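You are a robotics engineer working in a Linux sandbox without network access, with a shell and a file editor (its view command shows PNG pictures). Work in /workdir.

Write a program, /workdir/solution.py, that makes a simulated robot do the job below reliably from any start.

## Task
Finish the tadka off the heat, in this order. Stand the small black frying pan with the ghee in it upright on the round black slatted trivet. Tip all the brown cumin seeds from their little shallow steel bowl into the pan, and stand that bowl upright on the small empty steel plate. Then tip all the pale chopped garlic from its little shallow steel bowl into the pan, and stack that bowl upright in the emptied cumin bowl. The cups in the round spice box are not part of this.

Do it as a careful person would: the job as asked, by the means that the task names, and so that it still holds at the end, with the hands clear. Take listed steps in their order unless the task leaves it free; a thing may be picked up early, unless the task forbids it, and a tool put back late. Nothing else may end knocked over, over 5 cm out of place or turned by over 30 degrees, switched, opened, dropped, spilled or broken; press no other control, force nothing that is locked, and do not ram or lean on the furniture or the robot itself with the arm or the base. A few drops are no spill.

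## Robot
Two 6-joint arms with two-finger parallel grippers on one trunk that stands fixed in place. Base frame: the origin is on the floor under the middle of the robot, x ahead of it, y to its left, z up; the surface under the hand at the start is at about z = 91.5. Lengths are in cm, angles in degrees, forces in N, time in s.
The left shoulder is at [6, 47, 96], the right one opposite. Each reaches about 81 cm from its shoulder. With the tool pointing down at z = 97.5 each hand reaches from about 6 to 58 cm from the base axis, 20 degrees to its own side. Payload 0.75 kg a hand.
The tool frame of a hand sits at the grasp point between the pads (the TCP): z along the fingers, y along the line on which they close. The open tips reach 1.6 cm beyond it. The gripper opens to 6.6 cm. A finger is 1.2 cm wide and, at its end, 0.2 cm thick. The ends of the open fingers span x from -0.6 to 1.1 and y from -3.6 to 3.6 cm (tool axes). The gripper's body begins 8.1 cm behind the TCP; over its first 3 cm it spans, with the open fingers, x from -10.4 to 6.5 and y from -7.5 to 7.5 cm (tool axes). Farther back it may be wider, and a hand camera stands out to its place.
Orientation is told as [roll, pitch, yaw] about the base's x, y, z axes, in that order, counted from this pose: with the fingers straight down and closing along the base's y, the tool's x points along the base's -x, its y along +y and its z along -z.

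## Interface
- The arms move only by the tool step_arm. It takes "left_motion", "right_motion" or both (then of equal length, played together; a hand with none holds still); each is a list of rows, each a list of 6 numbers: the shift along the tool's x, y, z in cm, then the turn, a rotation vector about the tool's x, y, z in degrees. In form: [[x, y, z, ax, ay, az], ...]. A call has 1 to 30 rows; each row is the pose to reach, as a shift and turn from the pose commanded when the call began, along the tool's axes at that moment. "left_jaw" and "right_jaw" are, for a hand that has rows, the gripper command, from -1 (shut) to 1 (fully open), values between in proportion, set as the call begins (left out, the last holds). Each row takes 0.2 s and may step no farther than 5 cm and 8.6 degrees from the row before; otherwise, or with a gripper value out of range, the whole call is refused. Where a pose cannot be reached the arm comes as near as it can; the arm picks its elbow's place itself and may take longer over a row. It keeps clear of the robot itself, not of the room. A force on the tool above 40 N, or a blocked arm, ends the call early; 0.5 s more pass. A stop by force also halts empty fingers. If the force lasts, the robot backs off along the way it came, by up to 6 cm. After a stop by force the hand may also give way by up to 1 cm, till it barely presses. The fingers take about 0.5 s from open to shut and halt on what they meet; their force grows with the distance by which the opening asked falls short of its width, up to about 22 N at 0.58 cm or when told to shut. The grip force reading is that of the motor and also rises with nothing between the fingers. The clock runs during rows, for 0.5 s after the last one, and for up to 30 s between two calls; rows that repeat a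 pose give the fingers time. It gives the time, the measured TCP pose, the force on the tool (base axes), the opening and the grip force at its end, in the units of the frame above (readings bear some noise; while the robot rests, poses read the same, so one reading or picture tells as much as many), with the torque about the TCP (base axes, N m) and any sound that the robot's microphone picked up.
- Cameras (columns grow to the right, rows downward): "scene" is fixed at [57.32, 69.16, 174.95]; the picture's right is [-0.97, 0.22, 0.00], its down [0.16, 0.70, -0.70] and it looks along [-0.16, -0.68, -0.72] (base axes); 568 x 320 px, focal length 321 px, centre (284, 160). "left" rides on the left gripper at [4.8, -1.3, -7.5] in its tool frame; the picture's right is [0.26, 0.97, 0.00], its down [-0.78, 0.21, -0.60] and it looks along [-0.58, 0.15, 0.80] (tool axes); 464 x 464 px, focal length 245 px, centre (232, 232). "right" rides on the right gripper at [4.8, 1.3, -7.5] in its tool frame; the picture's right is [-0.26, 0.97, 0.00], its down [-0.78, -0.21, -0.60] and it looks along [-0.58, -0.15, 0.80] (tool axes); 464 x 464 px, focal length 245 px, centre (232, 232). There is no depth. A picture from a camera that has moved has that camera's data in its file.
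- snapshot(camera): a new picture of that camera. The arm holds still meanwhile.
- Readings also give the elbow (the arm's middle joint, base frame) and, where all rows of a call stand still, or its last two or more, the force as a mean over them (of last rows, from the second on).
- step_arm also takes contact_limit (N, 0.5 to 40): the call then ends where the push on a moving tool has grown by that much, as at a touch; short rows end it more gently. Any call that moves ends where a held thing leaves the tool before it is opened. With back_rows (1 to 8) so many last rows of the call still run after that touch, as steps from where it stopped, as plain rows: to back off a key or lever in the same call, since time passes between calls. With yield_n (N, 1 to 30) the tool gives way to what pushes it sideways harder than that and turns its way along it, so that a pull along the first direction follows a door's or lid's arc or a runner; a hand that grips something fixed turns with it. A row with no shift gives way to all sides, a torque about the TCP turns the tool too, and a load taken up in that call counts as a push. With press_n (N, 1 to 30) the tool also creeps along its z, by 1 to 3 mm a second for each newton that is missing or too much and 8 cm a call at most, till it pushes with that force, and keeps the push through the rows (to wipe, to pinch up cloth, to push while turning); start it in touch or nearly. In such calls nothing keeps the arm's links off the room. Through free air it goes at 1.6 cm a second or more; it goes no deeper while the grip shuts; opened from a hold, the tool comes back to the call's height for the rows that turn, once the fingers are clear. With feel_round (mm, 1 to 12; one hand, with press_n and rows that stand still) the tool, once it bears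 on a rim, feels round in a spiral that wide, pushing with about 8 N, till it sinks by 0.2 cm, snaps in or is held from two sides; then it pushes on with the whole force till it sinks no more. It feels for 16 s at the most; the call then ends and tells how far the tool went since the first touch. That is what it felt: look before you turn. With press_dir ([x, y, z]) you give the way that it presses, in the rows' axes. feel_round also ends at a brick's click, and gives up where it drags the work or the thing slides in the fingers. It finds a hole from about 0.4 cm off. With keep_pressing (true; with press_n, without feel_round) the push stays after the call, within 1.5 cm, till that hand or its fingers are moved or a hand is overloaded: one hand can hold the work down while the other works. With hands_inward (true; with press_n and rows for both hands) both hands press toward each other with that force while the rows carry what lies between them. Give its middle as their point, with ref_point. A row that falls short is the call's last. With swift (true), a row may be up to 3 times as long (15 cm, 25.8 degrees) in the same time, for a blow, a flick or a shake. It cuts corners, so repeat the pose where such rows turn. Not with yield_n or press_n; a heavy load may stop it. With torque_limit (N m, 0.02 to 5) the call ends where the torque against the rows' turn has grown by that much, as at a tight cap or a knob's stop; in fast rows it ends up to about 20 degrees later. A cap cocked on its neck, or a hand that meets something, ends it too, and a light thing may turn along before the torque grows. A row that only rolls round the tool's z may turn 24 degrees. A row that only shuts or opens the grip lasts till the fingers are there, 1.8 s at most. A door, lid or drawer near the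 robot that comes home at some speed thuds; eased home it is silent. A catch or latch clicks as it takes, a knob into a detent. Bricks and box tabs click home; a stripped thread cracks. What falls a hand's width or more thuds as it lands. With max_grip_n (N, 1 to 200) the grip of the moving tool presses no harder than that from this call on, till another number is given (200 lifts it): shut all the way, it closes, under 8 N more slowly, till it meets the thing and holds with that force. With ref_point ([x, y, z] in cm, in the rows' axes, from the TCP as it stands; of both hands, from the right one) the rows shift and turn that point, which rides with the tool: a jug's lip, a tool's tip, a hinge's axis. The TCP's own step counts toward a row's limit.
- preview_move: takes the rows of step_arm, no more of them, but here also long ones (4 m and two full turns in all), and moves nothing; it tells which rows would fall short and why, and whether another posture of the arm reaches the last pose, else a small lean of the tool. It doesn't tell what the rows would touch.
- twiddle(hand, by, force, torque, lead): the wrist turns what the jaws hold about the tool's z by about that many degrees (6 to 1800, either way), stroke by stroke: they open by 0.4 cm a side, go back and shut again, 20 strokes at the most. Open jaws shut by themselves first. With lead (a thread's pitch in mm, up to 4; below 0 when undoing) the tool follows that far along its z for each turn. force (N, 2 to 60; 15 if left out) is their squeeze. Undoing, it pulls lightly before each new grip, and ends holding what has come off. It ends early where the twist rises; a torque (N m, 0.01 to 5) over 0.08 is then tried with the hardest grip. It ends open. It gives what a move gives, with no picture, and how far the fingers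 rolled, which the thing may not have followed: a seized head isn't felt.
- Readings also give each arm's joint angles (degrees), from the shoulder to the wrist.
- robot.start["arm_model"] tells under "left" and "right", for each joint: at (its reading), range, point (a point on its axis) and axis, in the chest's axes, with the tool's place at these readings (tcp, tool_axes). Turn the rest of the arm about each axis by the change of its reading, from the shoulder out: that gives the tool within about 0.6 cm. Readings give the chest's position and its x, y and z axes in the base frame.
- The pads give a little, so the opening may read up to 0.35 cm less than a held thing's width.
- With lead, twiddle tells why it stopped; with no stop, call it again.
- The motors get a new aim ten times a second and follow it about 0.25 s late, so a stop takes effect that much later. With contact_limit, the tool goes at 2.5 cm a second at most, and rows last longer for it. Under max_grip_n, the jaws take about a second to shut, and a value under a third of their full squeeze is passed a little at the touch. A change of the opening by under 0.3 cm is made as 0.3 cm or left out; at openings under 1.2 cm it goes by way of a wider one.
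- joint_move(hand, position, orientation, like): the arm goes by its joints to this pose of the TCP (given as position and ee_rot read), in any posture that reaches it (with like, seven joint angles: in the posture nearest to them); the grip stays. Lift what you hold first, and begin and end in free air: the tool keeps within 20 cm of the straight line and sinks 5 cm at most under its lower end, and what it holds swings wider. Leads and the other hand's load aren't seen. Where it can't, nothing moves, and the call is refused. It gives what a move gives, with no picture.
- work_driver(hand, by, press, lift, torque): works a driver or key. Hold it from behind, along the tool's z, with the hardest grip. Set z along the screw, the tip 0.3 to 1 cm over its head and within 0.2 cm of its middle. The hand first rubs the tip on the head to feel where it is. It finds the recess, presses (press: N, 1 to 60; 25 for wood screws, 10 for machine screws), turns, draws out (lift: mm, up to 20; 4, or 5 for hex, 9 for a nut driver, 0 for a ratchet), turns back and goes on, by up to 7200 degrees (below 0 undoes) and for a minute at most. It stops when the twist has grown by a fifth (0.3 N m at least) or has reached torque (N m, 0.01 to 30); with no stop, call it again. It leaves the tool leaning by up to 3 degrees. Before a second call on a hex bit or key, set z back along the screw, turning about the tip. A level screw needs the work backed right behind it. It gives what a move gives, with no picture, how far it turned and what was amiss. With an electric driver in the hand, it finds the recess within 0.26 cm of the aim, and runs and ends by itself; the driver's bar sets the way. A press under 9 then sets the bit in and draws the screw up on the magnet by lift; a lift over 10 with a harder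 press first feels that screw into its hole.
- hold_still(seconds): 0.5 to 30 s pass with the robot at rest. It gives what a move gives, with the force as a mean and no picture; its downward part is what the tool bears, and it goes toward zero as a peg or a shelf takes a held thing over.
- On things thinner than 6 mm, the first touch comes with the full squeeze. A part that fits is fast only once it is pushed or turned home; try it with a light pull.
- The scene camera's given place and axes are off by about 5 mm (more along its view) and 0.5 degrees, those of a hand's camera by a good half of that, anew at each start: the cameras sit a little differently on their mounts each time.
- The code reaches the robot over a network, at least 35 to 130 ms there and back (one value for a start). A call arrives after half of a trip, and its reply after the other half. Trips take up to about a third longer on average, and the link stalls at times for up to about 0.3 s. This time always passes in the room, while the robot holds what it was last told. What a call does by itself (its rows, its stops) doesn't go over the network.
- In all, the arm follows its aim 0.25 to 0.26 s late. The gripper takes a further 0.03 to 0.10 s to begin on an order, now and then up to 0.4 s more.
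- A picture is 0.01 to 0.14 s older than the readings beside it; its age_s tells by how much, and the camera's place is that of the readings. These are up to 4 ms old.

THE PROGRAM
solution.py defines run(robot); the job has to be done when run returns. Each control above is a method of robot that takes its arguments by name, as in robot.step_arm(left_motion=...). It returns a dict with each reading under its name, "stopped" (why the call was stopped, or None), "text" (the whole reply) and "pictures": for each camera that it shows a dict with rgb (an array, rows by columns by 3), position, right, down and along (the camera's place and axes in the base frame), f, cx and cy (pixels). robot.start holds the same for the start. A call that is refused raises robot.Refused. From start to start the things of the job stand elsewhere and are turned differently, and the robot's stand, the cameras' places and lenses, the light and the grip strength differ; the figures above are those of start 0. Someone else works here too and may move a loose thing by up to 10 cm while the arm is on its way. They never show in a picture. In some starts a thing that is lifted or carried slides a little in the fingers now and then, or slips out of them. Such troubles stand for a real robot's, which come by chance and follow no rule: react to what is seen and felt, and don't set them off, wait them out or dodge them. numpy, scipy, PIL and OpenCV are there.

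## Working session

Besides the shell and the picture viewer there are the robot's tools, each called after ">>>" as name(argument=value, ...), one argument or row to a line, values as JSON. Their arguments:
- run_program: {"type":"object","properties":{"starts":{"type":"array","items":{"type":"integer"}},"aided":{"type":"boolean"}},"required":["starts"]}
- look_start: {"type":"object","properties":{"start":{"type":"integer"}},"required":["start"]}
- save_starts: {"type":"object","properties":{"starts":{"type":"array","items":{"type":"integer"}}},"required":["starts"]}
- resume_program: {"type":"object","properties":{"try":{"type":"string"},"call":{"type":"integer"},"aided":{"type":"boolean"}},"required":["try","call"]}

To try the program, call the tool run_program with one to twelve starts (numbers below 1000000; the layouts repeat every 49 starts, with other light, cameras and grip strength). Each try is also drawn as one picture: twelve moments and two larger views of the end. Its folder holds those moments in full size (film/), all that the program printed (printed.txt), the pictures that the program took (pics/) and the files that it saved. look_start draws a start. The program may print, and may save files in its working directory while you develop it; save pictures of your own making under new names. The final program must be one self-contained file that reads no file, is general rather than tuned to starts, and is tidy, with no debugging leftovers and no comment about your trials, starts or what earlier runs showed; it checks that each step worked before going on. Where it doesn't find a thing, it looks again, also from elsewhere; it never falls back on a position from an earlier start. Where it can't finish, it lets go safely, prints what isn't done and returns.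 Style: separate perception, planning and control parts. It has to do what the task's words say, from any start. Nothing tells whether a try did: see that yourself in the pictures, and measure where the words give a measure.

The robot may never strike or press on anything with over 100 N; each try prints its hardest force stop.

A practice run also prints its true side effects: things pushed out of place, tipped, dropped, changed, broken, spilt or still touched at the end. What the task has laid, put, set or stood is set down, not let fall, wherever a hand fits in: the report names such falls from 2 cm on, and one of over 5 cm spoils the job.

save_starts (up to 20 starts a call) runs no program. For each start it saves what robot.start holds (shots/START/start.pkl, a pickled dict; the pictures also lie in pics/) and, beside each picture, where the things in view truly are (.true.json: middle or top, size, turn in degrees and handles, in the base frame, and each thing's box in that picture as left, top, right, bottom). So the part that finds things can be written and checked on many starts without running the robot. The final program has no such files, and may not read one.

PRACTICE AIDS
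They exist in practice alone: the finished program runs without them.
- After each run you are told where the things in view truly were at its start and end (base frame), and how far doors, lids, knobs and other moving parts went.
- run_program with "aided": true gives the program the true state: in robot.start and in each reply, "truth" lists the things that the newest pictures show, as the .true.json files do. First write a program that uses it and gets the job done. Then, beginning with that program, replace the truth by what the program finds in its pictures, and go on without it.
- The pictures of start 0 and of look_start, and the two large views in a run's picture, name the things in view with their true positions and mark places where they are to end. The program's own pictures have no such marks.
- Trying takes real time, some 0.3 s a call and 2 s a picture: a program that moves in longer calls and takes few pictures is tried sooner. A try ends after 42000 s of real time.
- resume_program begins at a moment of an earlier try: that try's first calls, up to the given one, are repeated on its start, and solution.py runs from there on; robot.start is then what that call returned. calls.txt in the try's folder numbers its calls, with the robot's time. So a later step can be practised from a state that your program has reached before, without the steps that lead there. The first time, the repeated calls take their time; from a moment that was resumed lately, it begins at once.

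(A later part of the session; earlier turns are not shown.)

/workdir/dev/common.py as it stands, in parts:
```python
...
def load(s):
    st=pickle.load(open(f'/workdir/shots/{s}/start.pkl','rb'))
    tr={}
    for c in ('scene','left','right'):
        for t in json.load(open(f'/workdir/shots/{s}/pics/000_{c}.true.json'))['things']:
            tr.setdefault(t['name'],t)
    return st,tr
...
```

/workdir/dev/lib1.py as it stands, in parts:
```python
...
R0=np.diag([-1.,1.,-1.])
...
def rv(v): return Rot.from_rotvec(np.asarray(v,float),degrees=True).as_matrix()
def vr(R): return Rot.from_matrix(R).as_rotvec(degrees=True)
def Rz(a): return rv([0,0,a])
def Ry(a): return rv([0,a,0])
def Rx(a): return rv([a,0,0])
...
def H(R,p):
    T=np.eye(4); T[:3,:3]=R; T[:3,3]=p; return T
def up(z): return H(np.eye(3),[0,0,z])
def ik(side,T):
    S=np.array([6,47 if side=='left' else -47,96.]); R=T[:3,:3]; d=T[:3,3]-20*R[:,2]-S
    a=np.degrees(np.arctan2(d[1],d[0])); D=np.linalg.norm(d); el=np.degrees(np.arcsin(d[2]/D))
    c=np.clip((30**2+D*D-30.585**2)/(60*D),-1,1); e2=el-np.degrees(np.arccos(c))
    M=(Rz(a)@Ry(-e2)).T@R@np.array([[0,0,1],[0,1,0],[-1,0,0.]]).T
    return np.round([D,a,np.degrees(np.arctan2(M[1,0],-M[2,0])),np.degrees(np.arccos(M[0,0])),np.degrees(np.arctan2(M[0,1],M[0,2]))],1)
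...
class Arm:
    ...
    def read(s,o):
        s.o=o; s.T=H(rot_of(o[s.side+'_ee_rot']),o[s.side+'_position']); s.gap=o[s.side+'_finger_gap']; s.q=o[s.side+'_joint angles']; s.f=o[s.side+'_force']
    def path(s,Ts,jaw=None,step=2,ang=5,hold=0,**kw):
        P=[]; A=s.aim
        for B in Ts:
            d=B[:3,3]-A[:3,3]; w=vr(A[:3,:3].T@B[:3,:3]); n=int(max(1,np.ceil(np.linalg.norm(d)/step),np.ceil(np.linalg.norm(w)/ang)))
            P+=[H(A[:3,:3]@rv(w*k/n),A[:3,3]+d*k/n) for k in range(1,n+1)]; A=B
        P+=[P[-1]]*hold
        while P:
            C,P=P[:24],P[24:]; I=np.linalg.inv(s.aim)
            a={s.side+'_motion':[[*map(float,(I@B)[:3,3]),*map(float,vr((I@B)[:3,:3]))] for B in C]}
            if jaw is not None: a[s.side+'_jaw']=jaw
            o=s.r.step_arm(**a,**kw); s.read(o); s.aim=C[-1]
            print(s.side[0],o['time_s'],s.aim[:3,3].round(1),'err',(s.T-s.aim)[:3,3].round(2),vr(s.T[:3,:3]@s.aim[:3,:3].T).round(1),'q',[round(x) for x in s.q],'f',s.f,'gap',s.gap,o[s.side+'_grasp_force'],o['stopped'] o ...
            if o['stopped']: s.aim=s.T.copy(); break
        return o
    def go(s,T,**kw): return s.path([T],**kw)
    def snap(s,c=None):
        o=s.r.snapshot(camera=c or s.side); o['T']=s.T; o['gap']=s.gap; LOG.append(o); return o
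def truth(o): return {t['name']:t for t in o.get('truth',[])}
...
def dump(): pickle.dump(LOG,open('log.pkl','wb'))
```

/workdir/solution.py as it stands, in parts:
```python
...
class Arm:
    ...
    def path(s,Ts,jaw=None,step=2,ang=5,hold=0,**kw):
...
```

View /workdir/dev/a.png

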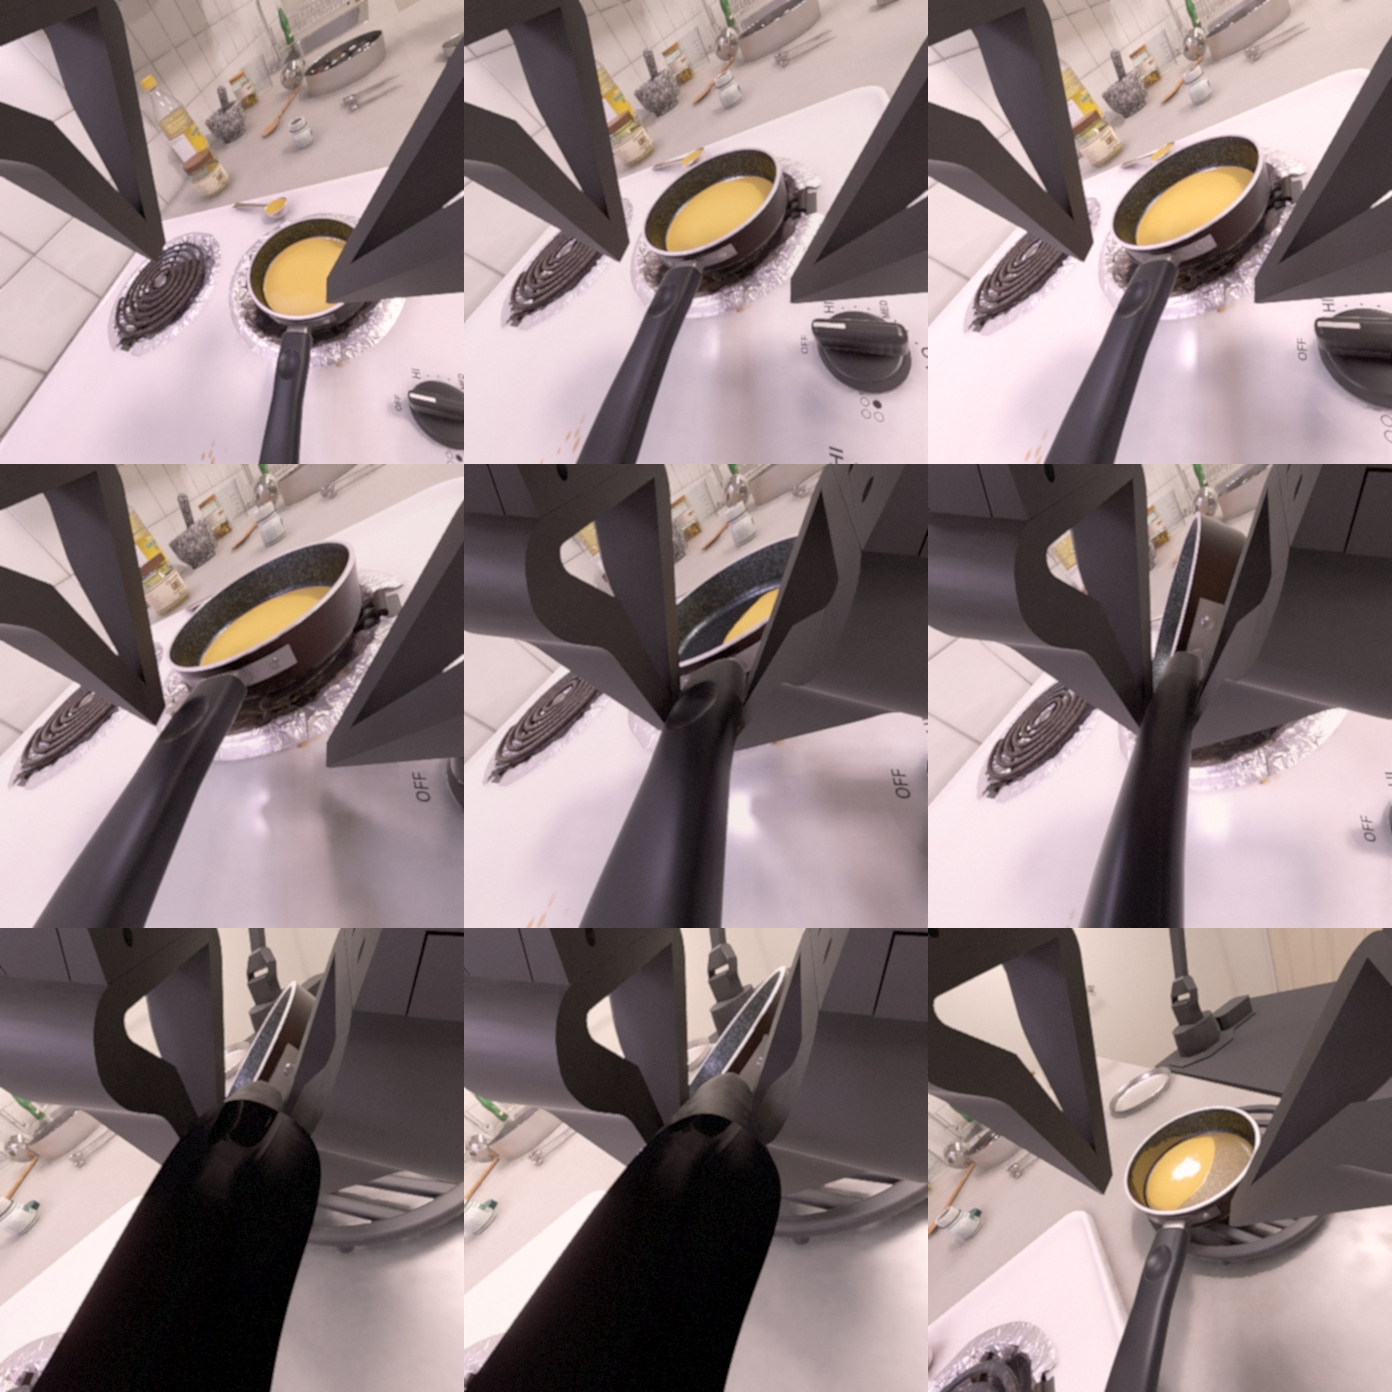

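```bash
cd /workdir; python3 - <<'E'
s=open('dev/lib1.py').read()
s=s.replace("""[l for l in o['text'].split('\\n') if not l.startswith(('left','right','chest','time'))] or '')""","""[l for l in o['text'].split('\\n') if not l.startswith(('left_','right_','chest','time','stopped')) and 'allow a turn' not in l] or '')""")
s=s.replace("    def snap(","""    def fine(s,T,n=3,**kw):
        s.go(T,**kw)
        for k in range(n):
            e=T[:3,3]-s.T[:3,3]; w=vr(T[:3,:3]@s.T[:3,:3].T)
            if np.linalg.norm(e)<0.2 and np.linalg.norm(w)<1.5: break
            s.go(H(rv(w*.8)@s.aim[:3,:3],s.aim[:3,3]+e*.9),hold=1)
    def snap(""")
open('dev/lib1.py','w').write(s)
E
cat dev/lib1.py > solution.py; cat >> solution.py <<'E'
def run(robot):
    L=Arm(robot,'left'); o=robot.start
    def pan(): return truth(robot.snapshot(camera='scene'))['small frying pan']
    def rep(tag):
        p=pan(); print('>>',tag,p['centre'],p['yaw'],'tilt',p['tilt'],p['foot_top_z'],'gap',L.gap)
    for beta,tau,dep in ((5,15,3.0),(15,15,3.0),(30,15,3.2),(45,15,3.2),(60,10,2.8)):
        p=pan(); y=p['yaw']; u=Rz(y)[:,0]; c=np.array(p['centre'])-6.65*u; c[2]=96.5
        P=H(Rz(y+180),c)
        G=H(Rx(beta)@Ry(-tau)@R0,[-9.3,0,0]); G[:3,3]+=G[:3,2]*(1.6-dep)*-1
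        g=P@G; print('>> ====',beta,tau,dep,ik('left',g))
        L.go(g@up(-7),jaw=0.3); L.fine(g,step=1); L.snap()
        L.go(L.aim,jaw=-1,hold=3); rep('shut'); a=L.aim.copy()
        L.go(H(np.eye(3),[-1,0.4,4])@a,step=0.5); rep('up'); L.snap()
        L.go(H(np.eye(3),[-8,3,4])@a,step=1.5); L.go(H(np.eye(3),[-1,0.4,4])@a,step=1.5,hold=10); rep('moved')
        L.go(a,step=0.5); L.go(a,jaw=0.3,hold=3); rep('down'); L.go(g@up(-7))
    dump()
E
```

```text
(no output)
```

>>> run_program(
  starts=[1],
  aided=true,
)

```text
start 1: the program ran to its end; ended at 105 s after 91 calls; force stops 1, the hardest at 40 N; side effects: knob fr was changed; tadka pan is still touched; knob fr is still touched; picture: runs/006_start1/film.png
truly, at the start (base frame, cm): small frying pan middle [62.2, 19.3, 95.7], turned 96.0 degrees; trivet middle [31.4, 15.6, 92.4], turned -122.0 degrees; cumin bowl middle [43.4, -31.6, 92.6], turned -60.0 degrees; chilli plate middle [34.6, -15.6, 92.3], turned 171.0 degrees; garlic bowl middle [40.5, 35.6, 92.6], turned -20.0 degrees; front left knob middle [53.1, 42.2, 93.2], turned to 0.0 degrees (shut 0.0, open 180.0); back left knob middle [53.1, 35.7, 93.2], turned to 0.0 degrees (shut 0.0, open 180.0); garam masala cup middle [56.8, -55.1, 93.7], turned -90.0 degrees; back right knob middle [53.1, 29.2, 93.2], turned to 0.0 degrees (shut 0.0, open 180.0); measuring teaspoon middle [57.0, -37.1, 91.7], turned -152.0 degrees; quarter teaspoon middle [56.0, -32.1, 91.6], turned -158.0 degrees; ground coriander cup middle [61.1, -50.4, 93.7], turned -90.0 degrees; salt cup middle [58.7, -61.2, 93.7], turned -90.0 degrees; front right knob middle [53.1, 22.7, 93.2], turned to 0.0 degrees (shut 0.0, open 180.0);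 spare spice cup middle [63.0, -56.5, 93.7], turned -90.0 degrees; round spice box middle [63.0, -56.5, 94.3], turned -90.0 degrees
truly, at the end (base frame, cm): small frying pan middle [64.3, 14.6, 95.7], turned 113.0 degrees; trivet middle [31.4, 15.6, 92.4], turned -122.0 degrees; cumin bowl middle [43.4, -31.6, 92.6], turned -60.0 degrees; chilli plate middle [34.6, -15.6, 92.3], turned 171.0 degrees; back right knob middle [53.1, 29.2, 93.2], turned to 0.0 degrees (shut 0.0, open 180.0); front right coil middle [64.3, 11.5, 92.8], turned to -0.0 degrees (shut 0.0, open 100.0); small drip bowl middle [64.3, 11.7, 90.8], turned -88.0 degrees; front left knob middle [53.1, 42.2, 93.2], turned to 0.0 degrees (shut 0.0, open 180.0); measuring tablespoon middle [74.4, -2.0, 92.7], turned -23.0 degrees; back right coil middle [90.0, 13.0, 92.8], turned to -0.0 degrees (shut 0.0, open 100.0); large drip bowl middle [90.0, 12.8, 90.8], turned -90.0 degrees; dal pot middle [66.5, 53.5, 97.6], turned -28.0 degrees; large drip bowl middle [66.5, 53.5, 90.8], turned -90.0 degrees; front left coil middle [66.5, 53.7, 92.8], turned to -0.0 degrees (shut 0.0, open 100.0); garam masala cup middle [56.8, -55.1, 93.7], turned -90.0 degrees; measuring teaspoon middle [57.0, -37.1, 91.7], turned -152.0 degrees
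truly, parts that move: front left knob turns from 0 (shut) to 180 (open) degrees: 0 at the start, 0 to 0 on the way, 0 at the end; back left knob turns from 0 (shut) to 180 (open) degrees: 0 at the start, 0 to 0 on the way, 0 at the end; back right knob turns from 0 (shut) to 180 (open) degrees: 0 at the start, 0 to 0 on the way, 0 at the end; front right knob turns from 0 (shut) to 180 (open) degrees: 0 at the start, 0 to 10.9 on the way, 10.6 at the end; front right coil turns from 0 (shut) to 100 (open) degrees: -0 at the start, -0 to -0 on the way, -0 at the end; front left coil turns from 0 (shut) to 100 (open) degrees: -0 at the start, -0 to -0 on the way, -0 at the end; back right coil turns from 0 (shut) to 100 (open) degrees: -0 at the start, -0 to -0 on the way, -0 at the end
 63, 6, 31, -84] f [-2.5, 1.4, 2.8] gap 4.32 0.0  ['stops so far: 1, the hardest at 40 N']
>> down [65.6, 15.4, 95.7] 94.0 tilt 0 [93.1, 98.2] gap 4.32
l 84.0 [ 62.6  21.  100.2] err [-1.06  0.38 -2.38] [0.8 1.6 0.9] q [24, 26, 0, 81, 6, 28, -84] f [18.4, -7.9, 0.3] gap 4.32 0.0  ['stops so far: 1, the hardest at 40 N']
>> ==== 60 10 2.8 [ 51.6 -32.6  65.3  25.8   7.2]
l 85.8 [60.  18.6 99.4] err [-1.    0.45 -1.03] [0.2 0.7 0.8] q [37, 24, 0, 92, -73, 29, 3] f [7.3, -3.7, 0.8] gap 4.32 0.0  ['stops so far: 1, the hardest at 40 N']
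l 88.0 [66.1 18.  95.9] err [-1.37  0.52  0.05] [ 0.3 -0.2  0.8] q [33, 34, 0, 79, -70, 26, -2] f [-14.8, 8.8, 4.5] gap 4.32 0.0  ['stops so far: 1, the hardest at 40 N']
l 89.0 [67.3 17.6 95.9] err [-1.25  0.68  0.1 ] [ 0.1 -0.3  1. ] q [32, 36, 0, 75, -66, 26, -6] f [-16.0, 9.3, 4.3] gap 4.32 0.0  ['stops so far: 1, the hardest at 40 N']
l 90.0 [67.3 17.4 95.8] err [-1.2   0.82  0.13] [ 0.2 -0.   1.1] q [32, 37, 0, 74, -64, 26, -8] f [-16.6, 9.9, 4.9] gap 4.32 0.0  ['stops so far: 1, the hardest at 40 N']
l 91.6 [67.3 17.4 95.8] err [-1.12  0.77 -0.35] [-0.3  0.1  1.5] q [32, 37, 0, 74, -65, 26, -7] f [-9.3, 7.6, 2.7] gap 0.76 32.7  ['stops so far: 1, the hardest at 40 N']
>> shut [65.5, 15.2, 96.3] 116.0 tilt 18 [90.6, 102.0] gap 0.76
l 94.0 [66.3 17.8 99.8] err [-0.9   0.66 -3.28] [1.6 2.  1.1] q [33, 35, 0, 74, -58, 28, -16] f [18.5, -11.4, -7.3] gap 0.52 32.8  ['stops so far: 1, the hardest at 40 N']
>> up [64.4, 15.3, 97.4] 115.0 tilt 30 [91.2, 103.6] gap 0.52
l 95.7 [59.3 20.4 99.8] err [-0.87  0.51 -2.6 ] [1.9 1.8 1.1] q [35, 22, 0, 96, -74, 27, 3] f [14.4, -11.2, -5.1] gap 0.52 32.3  ['stops so far: 1, the hardest at 40 N']
l 99.3 [66.3 17.8 99.8] err [-1.45  0.53 -0.8 ] [0.7 0.5 0.6] q [33, 32, 0, 75, -58, 28, -16] f [-14.2, 9.5, -2.1] gap 0.52 33.1  ['stops so far: 1, the hardest at 40 N']
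>> moved [63.8, 15.2, 99.8] 115.0 tilt 29 [93.6, 106.0] gap 0.52
l 101.8 [67.3 17.4 95.8] err [-1.31  0.59  0.29] [-0.4 -0.2  1.1] q [33, 36, 0, 74, -64, 26, -8] f [-13.8, 8.3, 5.0] gap 0.52 32.8  ['stops so far: 1, the hardest at 40 N']
l 103.3 [67.3 17.4 95.8] err [-1.11  0.59  0.19] [-0.4 -0.5  1.2] q [32, 37, 0, 74, -65, 26, -7] f [-4.5, 3.9, 4.6] gap 4.28 0.1  ['stops so far: 1, the hardest at 40 N']
>> down [65.4, 14.5, 95.7] 93.0 tilt 0 [93.1, 98.2] gap 4.28
l 105.0 [60.  18.6 99.4] err [-0.87  0.55 -1.82] [0.5 1.3 0.9] q [36, 24, 0, 92, -73, 28, 4] f [15.1, -9.4, -2.4] gap 4.32 0.1  ['stops so far: 1, the hardest at 40 N']
```

```bash
cd /workdir; d=$(ls -d runs/* | tail -1); grep -E '>>|\[.[a-z]' $d/printed.txt | cut -c1-330
```

```text
>> ==== 5 15 3.0 [ 60.5 -20.8 -11.1  92.9  62.2]
l 4.8 [ 61.3  23.3 101.9] err [-1.11  1.03  0.41] [0.7 0.3 3.2] q [19, 52, 0, 15, 10, 102, -59] f [-8.2, 2.7, -1.1] gap 4.3 0.0  ['left hand out of reach, approached as far as the arm can: row 21 (row 21: the arm is stretched; short by 1.5 cm and 3.0 degrees)']
>> shut [62.3, 19.2, 95.7] 95.0 tilt 0 [93.1, 98.2] gap 1.94
l 12.5 [62.  20.8 99.1] err [-0.76  0.98 -2.06] [1.3 1.4 2.9] q [21, 58, 0, 13, 11, 98, -61] f [-4.0, 1.7, -3.1] gap 1.94 33.0  ['left hand out of reach, approached as far as the arm can: row 7 (row 7: the arm is stretched; short by 0.6 cm and 0.0 degrees)']
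>> up [61.6, 19.5, 97.4] 95.0 tilt 1 [94.7, 100.1] gap 1.94
l 14.4 [55.  23.4 99.1] err [ 0.47  0.42 -3.19] [1.7 1.3 3.5] q [21, 32, 0, 63, 11, 74, -65] f [-20.7, 8.2, -6.8] gap 1.94 33.2 stopped in row 5 (left hand): the force on the tool passed its limit at 40 N (the readings are from after the stop); the commanded pose is now the measured one ['stops so far: 1, the hardest at 40 N']
l 16.0 [62.  20.8 99.1] err [-1.04  0.59 -0.58] [ 0.6 -0.1  0.9] q [21, 56, 0, 16, 12, 97, -63] f [-13.8, 5.1, -4.2] gap 1.94 33.2  ['left hand out of reach, approached as far as the arm can: row 5 (row 5: the arm is stretched; short by 0.4 cm and 0.0 degrees)', 'stops so far: 1, the hardest at 40 N']
>> moved [61.2, 19.1, 99.1] 93.0 tilt 3 [95.9, 102.2] gap 1.94
l 18.5 [63.  20.4 95.1] err [-1.16  0.7   0.  ] [0.2 0.  1.2] q [21, 55, 0, 24, 12, 90, -64] f [-11.6, 4.7, 2.8] gap 1.92 33.2  ['stops so far: 1, the hardest at 40 N']
l 20.1 [63.  20.4 95.1] err [-1.12  0.62 -0.12] [ 0.1 -0.2  0.8] q [21, 55, 0, 24, 12, 89, -65] f [-1.6, 1.0, 3.4] gap 4.32 0.1  ['stops so far: 1, the hardest at 40 N']
>> down [62.1, 18.7, 95.7] 94.0 tilt 0 [93.1, 98.2] gap 4.32
l 21.5 [ 61.3  23.3 101.9] err [-0.94  0.32 -2.93] [0.7 2.3 0.6] q [19, 52, 0, 22, 11, 97, -62] f [0.9, -0.5, -7.6] gap 4.32 0.0  ['stops so far: 1, the hardest at 40 N']
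>> ==== 15 15 3.0 [ 57.7 -22.9  -6.5  69.9  64.2]
l 22.6 [ 60.1  22.6 101.7] err [-0.89  0.58 -2.25] [0.6 2.5 1.2] q [22, 35, 0, 52, 7, 75, -64] f [24.6, -9.5, 4.4] gap 4.32 0.1  ['stops so far: 1, the hardest at 40 N']
l 24.7 [62.  21.  95.2] err [-1.24  0.66 -0.25] [-0.   0.6  1.1] q [23, 39, 0, 54, 6, 67, -64] f [-9.9, 5.2, 0.5] gap 4.32 0.1  ['stops so far: 1, the hardest at 40 N']
l 25.7 [63.1 20.4 95.4] err [-1.25  0.71 -0.47] [-0.1  0.3  1.2] q [23, 42, 0, 49, 6, 68, -64] f [-23.5, 11.2, -5.1] gap 4.32 0.1  ['stops so far: 1, the hardest at 40 N']
l 26.7 [63.2 20.3 95.6] err [-1.16  0.71 -0.42] [0.  0.4 1.3] q [23, 43, 0, 46, 6, 70, -64] f [-24.7, 10.8, -5.9] gap 4.32 0.0  ['stops so far: 1, the hardest at 40 N']
l 28.3 [63.2 20.3 95.6] err [-1.11  0.67 -0.43] [0.1 0.1 0.8] q [23, 43, 0, 46, 6, 70, -65] f [-14.5, 6.2, -0.1] gap 1.92 32.8  ['stops so far: 1, the hardest at 40 N']
>> shut [62.5, 18.8, 95.7] 100.0 tilt 1 [92.9, 98.5] gap 1.92
l 30.8 [62.2 20.7 99.6] err [-1.18  0.63 -3.48] [1.2 3.  0.7] q [23, 43, 0, 44, 6, 75, -64] f [2.1, -0.7, -9.4] gap 1.92 33.0  ['stops so far: 1, the hardest at 40 N']
>> up [61.4, 19.2, 96.5] 100.0 tilt 4 [93.0, 99.9] gap 1.92
l 32.5 [55.2 23.3 99.6] err [-1.07  0.68 -2.33] [1.2 2.2 0.9] q [23, 24, 0, 75, 6, 63, -65] f [20.2, -8.3, 0.2] gap 2.04 33.0  ['stops so far: 1, the hardest at 40 N']
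l 36.1 [62.2 20.7 99.6] err [-1.38  0.48 -0.55] [0.1 0.5 0.5] q [23, 40, 0, 44, 6, 75, -64] f [-22.3, 9.6, -7.1] gap 2.04 32.6  ['stops so far: 1, the hardest at 40 N']
>> moved [61.4, 19.1, 98.5] 103.0 tilt 15 [92.6, 104.4] gap 2.04
l 38.5 [63.2 20.3 95.6] err [-1.09  0.65  0.19] [-0.2 -0.1  1. ] q [23, 43, 0, 46, 6, 71, -64] f [-5.2, 3.0, 4.4] gap 1.98 33.0  ['stops so far: 1, the hardest at 40 N']
l 40.1 [63.2 20.3 95.6] err [-1.05  0.63 -0.  ] [-0.2 -0.1  1. ] q [23, 43, 0, 46, 6, 70, -64] f [3.5, -1.1, 5.7] gap 4.28 0.0  ['stops so far: 1, the hardest at 40 N']
>> down [63.1, 18.7, 95.7] 97.0 tilt 0 [93.1, 98.2] gap 4.28
l 41.5 [ 60.1  22.6 101.7] err [-0.85  0.31 -2.17] [0.7 1.6 0.8] q [22, 35, 0, 53, 6, 74, -64] f [23.8, -10.8, 3.6] gap 4.28 0.2  ['stops so far: 1, the hardest at 40 N']
>> ==== 30 15 3.2 [ 53.7 -26.6   8.5  47.   50.4]
l 43.1 [ 58.7  22.2 101. ] err [-1.07  0.47 -2.1 ] [0.9 1.9 0.8] q [28, 24, 0, 76, -9, 50, -49] f [18.6, -10.4, 1.2] gap 4.28 0.0  ['stops so far: 1, the hardest at 40 N']
l 45.1 [62.4 21.2 95.2] err [-1.32  0.8   0.49] [-0.2 -0.5  0.7] q [27, 31, 0, 72, -10, 45, -49] f [-14.3, 7.4, 3.6] gap 4.32 0.2  ['stops so far: 1, the hardest at 40 N']
l 46.0 [63.6 20.4 94.7] err [-1.    0.89  0.9 ] [-0.3 -1.3  0.8] q [26, 34, 0, 66, -9, 46, -50] f [-17.1, 10.0, 2.5] gap 4.32 1.1  ['stops so far: 1, the hardest at 40 N']
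l 47.0 [63.5 20.3 94.3] err [-0.76  1.    1.28] [-0.4 -1.6  1.2] q [26, 34, 0, 66, -9, 47, -50] f [-16.6, 11.0, 5.1] gap 4.32 1.8  ['stops so far: 1, the hardest at 40 N']
l 48.0 [63.2 20.2 93.9] err [-0.5   1.07  1.64] [-0.5 -2.3  1.4] q [26, 34, 0, 66, -9, 47, -50] f [11.4, -2.4, 16.5] gap 4.36 2.6  ['stops so far: 1, the hardest at 40 N']
l 49.6 [63.2 20.2 93.9] err [-0.59  0.71  2.15] [-0.7 -2.6  0.9] q [27, 34, 0, 66, -9, 47, -51] f [-5.3, 4.6, 11.3] gap 0.0 25.4  ['stops so far: 1, the hardest at 40 N']
>> shut [64.6, 17.1, 95.0] 86.0 tilt 20 [87.9, 102.1] gap 0.0
l 52.1 [62.2 20.6 97.9] err [-1.27  0.77 -2.88] [1.2 2.2 1.1] q [27, 34, 0, 66, -8, 52, -51] f [1.1, 0.5, -7.6] gap 0.0 25.9  ['stops so far: 1, the hardest at 40 N']
>> up [65.0, 16.4, 95.7] 86.0 tilt 0 [93.1, 98.2] gap 0.0
l 53.8 [55.2 23.2 97.9] err [-1.05  0.35 -1.9 ] [0.7 1.6 1. ] q [28, 19, 0, 89, -10, 44, -47] f [16.4, -8.9, 0.5] gap 0.0 25.9  ['stops so far: 1, the hardest at 40 N']
l 57.4 [62.2 20.6 97.9] err [-1.45  0.57 -0.4 ] [0.  0.1 0.8] q [27, 31, 0, 67, -8, 52, -51] f [-17.0, 7.4, -2.7] gap 0.0 26.1  ['stops so far: 1, the hardest at 40 N']
>> moved [65.0, 16.4, 95.7] 86.0 tilt 0 [93.1, 98.2] gap 0.0
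l 59.8 [63.2 20.2 93.9] err [-1.27  0.48  0.14] [-0.1 -0.1  0.6] q [27, 35, 0, 67, -8, 47, -51] f [-3.6, 1.7, 4.4] gap 0.0 25.8  ['stops so far: 1, the hardest at 40 N']
l 61.4 [63.2 20.2 93.9] err [-0.61  1.08  1.03] [-0.3 -1.5  1.2] q [26, 35, 0, 66, -8, 47, -51] f [-1.4, 4.8, 5.7] gap 4.18 0.0  ['stops so far: 1, the hardest at 40 N']
>> down [65.7, 16.5, 95.7] 82.0 tilt 0 [93.1, 98.2] gap 4.18
l 63.0 [ 58.7  22.2 101. ] err [-0.98  0.33 -2.14] [0.6 1.4 0.7] q [28, 24, 0, 76, -10, 50, -48] f [17.8, -9.1, -0.2] gap 4.28 0.0  ['stops so far: 1, the hardest at 40 N']
>> ==== 45 15 3.2 [ 54.4 -23.9  -6.9  30.9  84.7]
l 64.9 [ 62.6  21.  100.2] err [-1.26  0.4  -0.22] [ 0. -0.  1.] q [24, 23, 0, 81, 6, 29, -83] f [3.0, -3.6, 5.9] gap 4.28 0.0  ['stops so far: 1, the hardest at 40 N']
l 67.2 [67.1 18.6 95.4] err [-1.15  0.88 -0.21] [0.1 0.2 1.1] q [24, 36, 0, 69, 6, 28, -83] f [-17.6, 7.3, 0.5] gap 4.28 0.1  ['stops so far: 1, the hardest at 40 N']
l 68.2 [68.1 17.8 95.6] err [-1.22  0.91 -0.41] [-0.   0.4  1. ] q [24, 39, 0, 64, 7, 30, -85] f [-20.0, 8.2, -2.3] gap 4.28 0.0  ['stops so far: 1, the hardest at 40 N']
l 69.1 [68.3 17.7 95.8] err [-1.17  0.96 -0.43] [0.  0.2 1.1] q [24, 39, 0, 64, 7, 31, -84] f [-20.7, 10.2, -1.8] gap 4.28 0.0  ['stops so far: 1, the hardest at 40 N']
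l 70.8 [68.3 17.7 95.8] err [-1.14  0.88 -0.63] [0.3 0.3 0.9] q [24, 39, 0, 63, 7, 31, -85] f [-12.0, 5.5, -1.2] gap 0.86 32.9  ['stops so far: 1, the hardest at 40 N']
>> shut [65.7, 16.1, 97.0] 88.0 tilt 45 [87.5, 106.5] gap 0.86
l 73.2 [67.3 18.1 99.8] err [-1.15  0.72 -3.69] [1.6 2.7 0.6] q [24, 38, 0, 63, 6, 35, -84] f [9.4, -3.5, -8.4] gap 0.86 33.0  ['stops so far: 1, the hardest at 40 N']
>> up [64.7, 16.2, 97.9] 88.0 tilt 47 [88.5, 107.4] gap 0.86
l 75.0 [60.3 20.7 99.8] err [-1.05  0.72 -2.77] [1.6 2.2 0.7] q [25, 22, 0, 88, 6, 26, -84] f [17.9, -7.1, -3.4] gap 0.86 33.4  ['stops so far: 1, the hardest at 40 N']
l 78.5 [67.3 18.1 99.8] err [-1.39  0.64 -0.99] [0.7 0.5 0.4] q [24, 35, 0, 63, 6, 35, -84] f [-19.5, 8.5, -4.6] gap 0.84 33.0  ['stops so far: 1, the hardest at 40 N']
>> moved [65.4, 15.6, 99.5] 105.0 tilt 41 [92.4, 106.5] gap 0.84
l 81.0 [68.3 17.7 95.8] err [-1.08  0.83  0.91] [-1.  -0.7  1.5] q [24, 38, 0, 63, 7, 31, -84] f [-14.9, 8.5, 5.5] gap 0.84 32.8  ['stops so far: 1, the hardest at 40 N']
l 82.5 [68.3 17.7 95.8] err [-1.11  0.74 -0.12] [-0.1 -0.2  1.2] q [24, 39, 0, 63, 6, 31, -84] f [-2.5, 1.4, 2.8] gap 4.32 0.0  ['stops so far: 1, the hardest at 40 N']
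>> down [65.6, 15.4, 95.7] 94.0 tilt 0 [93.1, 98.2] gap 4.32
l 84.0 [ 62.6  21.  100.2] err [-1.06  0.38 -2.38] [0.8 1.6 0.9] q [24, 26, 0, 81, 6, 28, -84] f [18.4, -7.9, 0.3] gap 4.32 0.0  ['stops so far: 1, the hardest at 40 N']
>> ==== 60 10 2.8 [ 51.6 -32.6  65.3  25.8   7.2]
l 85.8 [60.  18.6 99.4] err [-1.    0.45 -1.03] [0.2 0.7 0.8] q [37, 24, 0, 92, -73, 29, 3] f [7.3, -3.7, 0.8] gap 4.32 0.0  ['stops so far: 1, the hardest at 40 N']
l 88.0 [66.1 18.  95.9] err [-1.37  0.52  0.05] [ 0.3 -0.2  0.8] q [33, 34, 0, 79, -70, 26, -2] f [-14.8, 8.8, 4.5] gap 4.32 0.0  ['stops so far: 1, the hardest at 40 N']
l 89.0 [67.3 17.6 95.9] err [-1.25  0.68  0.1 ] [ 0.1 -0.3  1. ] q [32, 36, 0, 75, -66, 26, -6] f [-16.0, 9.3, 4.3] gap 4.32 0.0  ['stops so far: 1, the hardest at 40 N']
l 90.0 [67.3 17.4 95.8] err [-1.2   0.82  0.13] [ 0.2 -0.   1.1] q [32, 37, 0, 74, -64, 26, -8] f [-16.6, 9.9, 4.9] gap 4.32 0.0  ['stops so far: 1, the hardest at 40 N']
l 91.6 [67.3 17.4 95.8] err [-1.12  0.77 -0.35] [-0.3  0.1  1.5] q [32, 37, 0, 74, -65, 26, -7] f [-9.3, 7.6, 2.7] gap 0.76 32.7  ['stops so far: 1, the hardest at 40 N']
>> shut [65.5, 15.2, 96.3] 116.0 tilt 18 [90.6, 102.0] gap 0.76
l 94.0 [66.3 17.8 99.8] err [-0.9   0.66 -3.28] [1.6 2.  1.1] q [33, 35, 0, 74, -58, 28, -16] f [18.5, -11.4, -7.3] gap 0.52 32.8  ['stops so far: 1, the hardest at 40 N']
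>> up [64.4, 15.3, 97.4] 115.0 tilt 30 [91.2, 103.6] gap 0.52
l 95.7 [59.3 20.4 99.8] err [-0.87  0.51 -2.6 ] [1.9 1.8 1.1] q [35, 22, 0, 96, -74, 27, 3] f [14.4, -11.2, -5.1] gap 0.52 32.3  ['stops so far: 1, the hardest at 40 N']
l 99.3 [66.3 17.8 99.8] err [-1.45  0.53 -0.8 ] [0.7 0.5 0.6] q [33, 32, 0, 75, -58, 28, -16] f [-14.2, 9.5, -2.1] gap 0.52 33.1  ['stops so far: 1, the hardest at 40 N']
>> moved [63.8, 15.2, 99.8] 115.0 tilt 29 [93.6, 106.0] gap 0.52
l 101.8 [67.3 17.4 95.8] err [-1.31  0.59  0.29] [-0.4 -0.2  1.1] q [33, 36, 0, 74, -64, 26, -8] f [-13.8, 8.3, 5.0] gap 0.52 32.8  ['stops so far: 1, the hardest at 40 N']
l 103.3 [67.3 17.4 95.8] err [-1.11  0.59  0.19] [-0.4 -0.5  1.2] q [32, 37, 0, 74, -65, 26, -7] f [-4.5, 3.9, 4.6] gap 4.28 0.1  ['stops so far: 1, the hardest at 40 N']
>> down [65.4, 14.5, 95.7] 93.0 tilt 0 [93.1, 98.2] gap 4.28
l 105.0 [60.  18.6 99.4] err [-0.87  0.55 -1.82] [0.5 1.3 0.9] q [36, 24, 0, 92, -73, 28, 4] f [15.1, -9.4, -2.4] gap 4.32 0.1  ['stops so far: 1, the hardest at 40 N']
```

```bash
cd /workdir
cat > dev/kin.py <<'E'
import numpy as np
from scipy.spatial.transform import Rotation as Rot
R0=np.diag([-1.,1.,-1.])
def rot_of(rpy): return Rot.from_euler('xyz',rpy,degrees=True).as_matrix()@R0
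def rv(v): return Rot.from_rotvec(np.asarray(v,float),degrees=True).as_matrix()
def vr(R): return Rot.from_matrix(R).as_rotvec(degrees=True)
def Rz(a): return rv([0,0,a])
def Ry(a): return rv([0,a,0])
def Rx(a): return rv([a,0,0])
def H(R,p):
    T=np.eye(4); T[:3,:3]=R; T[:3,3]=p; return T
C=np.array([[0,0,1],[0,1,0],[-1,0,0.]])
L1,L2,L3=30.585,30.0,20.0
def sgn(side): return np.array([-1,1,1,-1,1,-1.]) if side=='left' else np.ones(6)
def canon(side,q): return np.delete(np.array(q,float),2)*sgn(side)
def fk(side,q):
    S=np.array([6,47 if side=='left' else -47,96.]); e1=78.78-q[1]; e2=e1-(q[2]-11.2)
    A=Rz(q[0])@Ry(-e1); F=Rz(q[0])@Ry(-e2); R=F@Rx(q[3])@Ry(q[4])@Rx(q[5])@C
    return H(R,S+L1*A[:,0]+L2*F[:,0]+L3*R[:,2])
def ik(side,T,near):
    S=np.array([6,47 if side=='left' else -47,96.]); R=T[:3,:3]; d=T[:3,3]-L3*R[:,2]-S
    a=np.degrees(np.arctan2(d[1],d[0])); D=np.linalg.norm(d); el=np.degrees(np.arcsin(d[2]/D))
    e2=el-np.degrees(np.arccos(np.clip((L2**2+D*D-L1**2)/(2*L2*D),-1,1))); e1=el+np.degrees(np.arccos(np.clip((L1**2+D*D-L2**2)/(2*L1*D),-1,1)))
    M=(Rz(a)@Ry(-e2)).T@R@C.T
    w=np.degrees([np.arctan2(M[1,0],-M[2,0]),np.arccos(M[0,0]),np.arctan2(M[0,1],M[0,2])])
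    ws=[w,np.array([w[0]+180,-w[1],w[2]+180])]; ws=[(x-near[3:]+180)%360-180+near[3:] for x in ws]
    return np.r_[a,78.78-e1,e1-e2+11.2,min(ws,key=lambda x:np.abs(x-near[3:]).sum())]
E
cat dev/kin.py > solution.py; cat >> solution.py <<'E'
import pickle
def run(robot):
    rng=np.random.default_rng(1); log=[]
    o=robot.start; S=('left','right')
    aim={s:H(rot_of(o[s+'_ee_rot']),o[s+'_position']) for s in S}
    q={s:ik(s,aim[s],canon(s,o[s+'_joint angles'])) for s in S}
    def move(t,n,hold=0):
        a={}; path={}
        for s in S:
            I=np.linalg.inv(aim[s]); path[s]=[q[s]+(t[s]-q[s])*min(k,n)/n for k in range(1,n+hold+1)]; Ts=[I@fk(s,x) for x in path[s]]
            a[s+'_motion']=[[*map(float,T[:3,3]),*map(float,vr(T[:3,:3]))] for T in Ts]
        o=robot.step_arm(**a)
        log.append(dict(q0=dict(q),q1=dict(t),n=n,hold=hold,o={k:v for k,v in o.items() if k!='truth'}))
        for s in S: q[s]=t[s]; aim[s]=fk(s,t[s])
    for base in ([0,-5,75,0,70,0],[25,20,45,40,50,-60],[25,25,30,-40,60,-100]):
        b={'left':np.array(base)*[-1,1,1,-1,1,-1.],'right':np.array(base,float)}
        move(b,28)
        for d in [1]*6+[-1]*12+[1]*6:
            move({s:q[s]+0.4*d*np.array([1,1,-1,1,1,1]) for s in S},1)
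        for k in range(14):
            amp=rng.choice([1.5,4,8]); 
            move({s:b[s]+rng.uniform(-1,1,6)*amp*np.array([1,.6,.6,2,1,2]) for s in S},int(amp*1.3)+1,hold=int(rng.choice([0,0,4])))
    pickle.dump(log,open('log.pkl','wb'))
E
cd dev; python3 -c "
from kin import *
for b in ([0,-5,75,0,70,0],[25,20,45,40,50,-60],[25,25,30,-40,60,-100]): print(fk('right',np.array(b,float))[:3,3])
print(fk('right',canon('right',[34.0, -0.3, 0.0, 96.5, 79.9, 55.8, -88.9]))[:3,3], fk('left',canon('left',[9.6, 39.4, 0.0, 40.8, 22.3, 80.8, -50.2]))[:3,3])"
```

```text
[ 50.35853577 -47.         121.33034016]
[ 55.90485327 -12.86283345 129.61525269]
[ 63.68154955 -32.38700824 132.73479907]
[ 35.42586336  -7.50842065 118.67902992] [ 63.37678682  29.69754349 103.04340942]
```

>>> run_program(
  starts=[10,19],
)

```text
start 10: the program crashed; ended at 52 s after 37 calls; force stops 0; side effects: none; picture: runs/007_start10/film.png
truly, at the start (base frame, cm): small frying pan middle [72.2, 24.3, 95.7], turned 96.0 degrees; trivet middle [48.8, 17.5, 92.4], turned -32.0 degrees; cumin bowl middle [51.0, -31.9, 92.6], turned 152.0 degrees; chilli plate middle [39.3, -13.4, 92.3], turned -117.0 degrees; garlic bowl middle [54.0, 43.2, 92.6], turned -46.0 degrees; front left knob middle [63.1, 47.2, 93.2], turned to 0.0 degrees (shut 0.0, open 180.0); back left knob middle [63.1, 40.7, 93.2], turned to 0.0 degrees (shut 0.0, open 180.0); back right knob middle [63.1, 34.2, 93.2], turned to 0.0 degrees (shut 0.0, open 180.0); garam masala cup middle [66.8, -50.1, 93.7], turned -90.0 degrees; front right knob middle [63.1, 27.7, 93.2], turned to 0.0 degrees (shut 0.0, open 180.0)
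truly, at the end (base frame, cm): small frying pan middle [72.2, 24.3, 95.7], turned 96.0 degrees; trivet middle [48.8, 17.5, 92.4], turned -32.0 degrees; cumin bowl middle [51.0, -31.9, 92.6], turned 152.0 degrees; chilli plate middle [39.3, -13.4, 92.3], turned -117.0 degrees; garlic bowl middle [54.0, 43.2, 92.6], turned -46.0 degrees; front left knob middle [63.1, 47.2, 93.2], turned to 0.0 degrees (shut 0.0, open 180.0); back left knob middle [63.1, 40.7, 93.2], turned to 0.0 degrees (shut 0.0, open 180.0); back right knob middle [63.1, 34.2, 93.2], turned to 0.0 degrees (shut 0.0, open 180.0); garam masala cup middle [66.8, -50.1, 93.7], turned -90.0 degrees; dal pot middle [76.5, 58.5, 97.6], turned -28.0 degrees; ground coriander cup middle [71.1, -45.4, 93.7], turned -90.0 degrees; salt cup middle [68.7, -56.2, 93.7], turned -90.0 degrees; front right knob middle [63.1, 27.7, 93.2], turned to 0.0 degrees (shut 0.0, open 180.0); front left coil middle [76.5, 58.7, 92.8], turned to -0.0 degrees (shut 0.0, open 100.0); spare spice cup middle [73.0, -51.5, 93.7], turned -90.0 degrees; round spice box middle [73.0, -51.5, 94.3], turned -90.0 degrees
truly, parts that move: front left knob turns from 0 (shut) to 180 (open) degrees: 0 at the start, 0 to 0 on the way, 0 at the end; back left knob turns from 0 (shut) to 180 (open) degrees: 0 at the start, 0 to 0 on the way, 0 at the end; back right knob turns from 0 (shut) to 180 (open) degrees: 0 at the start, 0 to 0 on the way, 0 at the end; front right knob turns from 0 (shut) to 180 (open) degrees: 0 at the start, 0 to 0 on the way, 0 at the end; front left coil turns from 0 (shut) to 100 (open) degrees: -0 at the start, -0 to -0 on the way, -0 at the end
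Traceback (most recent call last):
  File "solution.py", line 49, in run
    move({s:b[s]+rng.uniform(-1,1,6)*amp*np.array([1,.6,.6,2,1,2]) for s in S},int(amp*1.3)+1,hold=int(rng.choice([0,0,4])))
    ~~~~^^^^^^^^^^^^^^^^^^^^^^^^^^^^^^^^^^^^^^^^^^^^^^^^^^^^^^^^^^^^^^^^^^^^^^^^^^^^^^^^^^^^^^^^^^^^^^^^^^^^^^^^^^^^^^^^^^^^
  File "solution.py", line 39, in move
    o=robot.step_arm(**a)
Refused: row 1 steps farther than a row can; nothing moved

start 19: the program crashed; ended at 51 s after 37 calls; force stops 0; side effects: none; picture: runs/007_start19/film.png
truly, at the start (base frame, cm): small frying pan middle [72.2, 24.3, 95.7], turned 96.0 degrees; trivet middle [48.4, 7.5, 92.4], turned -5.0 degrees; cumin bowl middle [53.2, -26.8, 92.6], turned -127.0 degrees; chilli plate middle [48.0, -11.0, 92.3], turned -90.0 degrees; garlic bowl middle [44.7, 22.8, 92.6], turned -109.0 degrees; front left knob middle [63.1, 47.2, 93.2], turned to 0.0 degrees (shut 0.0, open 180.0); back left knob middle [63.1, 40.7, 93.2], turned to 0.0 degrees (shut 0.0, open 180.0); back right knob middle [63.1, 34.2, 93.2], turned to 0.0 degrees (shut 0.0, open 180.0); garam masala cup middle [66.8, -50.1, 93.7], turned -90.0 degrees; front right knob middle [63.1, 27.7, 93.2], turned to 0.0 degrees (shut 0.0, open 180.0)
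truly, at the end (base frame, cm): small frying pan middle [72.2, 24.3, 95.7], turned 96.0 degrees; trivet middle [48.4, 7.5, 92.4], turned -5.0 degrees; cumin bowl middle [53.2, -26.8, 92.6], turned -127.0 degrees; chilli plate middle [48.0, -11.0, 92.3], turned -90.0 degrees; garlic bowl middle [44.7, 22.8, 92.6], turned -109.0 degrees; front left knob middle [63.1, 47.2, 93.2], turned to 0.0 degrees (shut 0.0, open 180.0); back left knob middle [63.1, 40.7, 93.2], turned to 0.0 degrees (shut 0.0, open 180.0); back right knob middle [63.1, 34.2, 93.2], turned to 0.0 degrees (shut 0.0, open 180.0); garam masala cup middle [66.8, -50.1, 93.7], turned -90.0 degrees; dal pot middle [76.5, 58.5, 97.6], turned -28.0 degrees; ground coriander cup middle [71.1, -45.4, 93.7], turned -90.0 degrees; salt cup middle [68.7, -56.2, 93.7], turned -90.0 degrees; front right knob middle [63.1, 27.7, 93.2], turned to 0.0 degrees (shut 0.0, open 180.0); spare spice cup middle [73.0, -51.5, 93.7], turned -90.0 degrees; front left coil middle [76.5, 58.7, 92.8], turned to -0.0 degrees (shut 0.0, open 100.0); round spice box middle [73.0, -51.5, 94.3], turned -90.0 degrees
truly, parts that move: front left knob turns from 0 (shut) to 180 (open) degrees: 0 at the start, 0 to 0 on the way, 0 at the end; back left knob turns from 0 (shut) to 180 (open) degrees: 0 at the start, 0 to 0 on the way, 0 at the end; back right knob turns from 0 (shut) to 180 (open) degrees: 0 at the start, 0 to 0 on the way, 0 at the end; front right knob turns from 0 (shut) to 180 (open) degrees: 0 at the start, 0 to 0 on the way, 0 at the end; front left coil turns from 0 (shut) to 100 (open) degrees: -0 at the start, -0 to -0 on the way, -0 at the end
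Traceback (most recent call last):
  File "solution.py", line 49, in run
    move({s:b[s]+rng.uniform(-1,1,6)*amp*np.array([1,.6,.6,2,1,2]) for s in S},int(amp*1.3)+1,hold=int(rng.choice([0,0,4])))
    ~~~~^^^^^^^^^^^^^^^^^^^^^^^^^^^^^^^^^^^^^^^^^^^^^^^^^^^^^^^^^^^^^^^^^^^^^^^^^^^^^^^^^^^^^^^^^^^^^^^^^^^^^^^^^^^^^^^^^^^^
  File "solution.py", line 39, in move
    o=robot.step_arm(**a)
Refused: row 1 steps farther than a row can; nothing moved
```

```bash
cd /workdir/dev; cat > lag.py <<'E'
from kin import *
import pickle,glob,sys
np.set_printoptions(precision=2,suppress=True,linewidth=200)
for d in sorted(glob.glob('../runs/*'))[-2:]:
    L=pickle.load(open(d+'/log.pkl','rb')); print(d,[l['o']['stopped'] for l in L if l['o']['stopped']],[k for l in L for k in l['o'] if 'reach' in k])
    for s in ('left','right'):
        E=np.array([canon(s,l['o'][s+'_joint angles'])-l['q1'][s] for l in L]); D=np.array([l['q1'][s]-l['q0'][s] for l in L])
        if s=='right' and d.endswith('10'):
            for k in list(range(39,64,2))+list(range(64,78)): print(k,D[k],L[k]['hold'],E[k])
        for b in range(3):
            i=np.r_[b*39+25:b*39+39]
            o=[]
            for j in range(6):
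                m=i[np.abs(D[i,j])>1.5]
                A=np.c_[np.ones(len(m)),-np.sign(D[m,j])]; c=np.linalg.lstsq(A,E[m,j],rcond=None)[0]; o.append('%5.2f %4.2f (%.2f)'%(c[0],c[1],np.std(E[m,j]-A@c)))
            print(s,b,' | '.join(o))
E
python3 lag.py
```

```text
Traceback (most recent call last):
  File "/workdir/dev/lag.py", line 5, in <module>
    L=pickle.load(open(d+'/log.pkl','rb')); print(d,[l['o']['stopped'] for l in L if l['o']['stopped']],[k for l in L for k in l['o'] if 'reach' in k])
                  ~~~~^^^^^^^^^^^^^^^^^^^
FileNotFoundError: [Errno 2] No such file or directory: '../runs/007_start10/log.pkl'
```

```bash
cd /workdir; sed -i 's/        a={}; path={}/        a={}; path={}; n=min(26,max(n,int(max(np.abs(t[s]-q[s]).sum() for s in S)\/7)+1))/' solution.py; grep -n "a={}" solution.py
```

```text
35:        a={}; path={}; n=min(26,max(n,int(max(np.abs(t[s]-q[s]).sum() for s in S)/7)+1))
```

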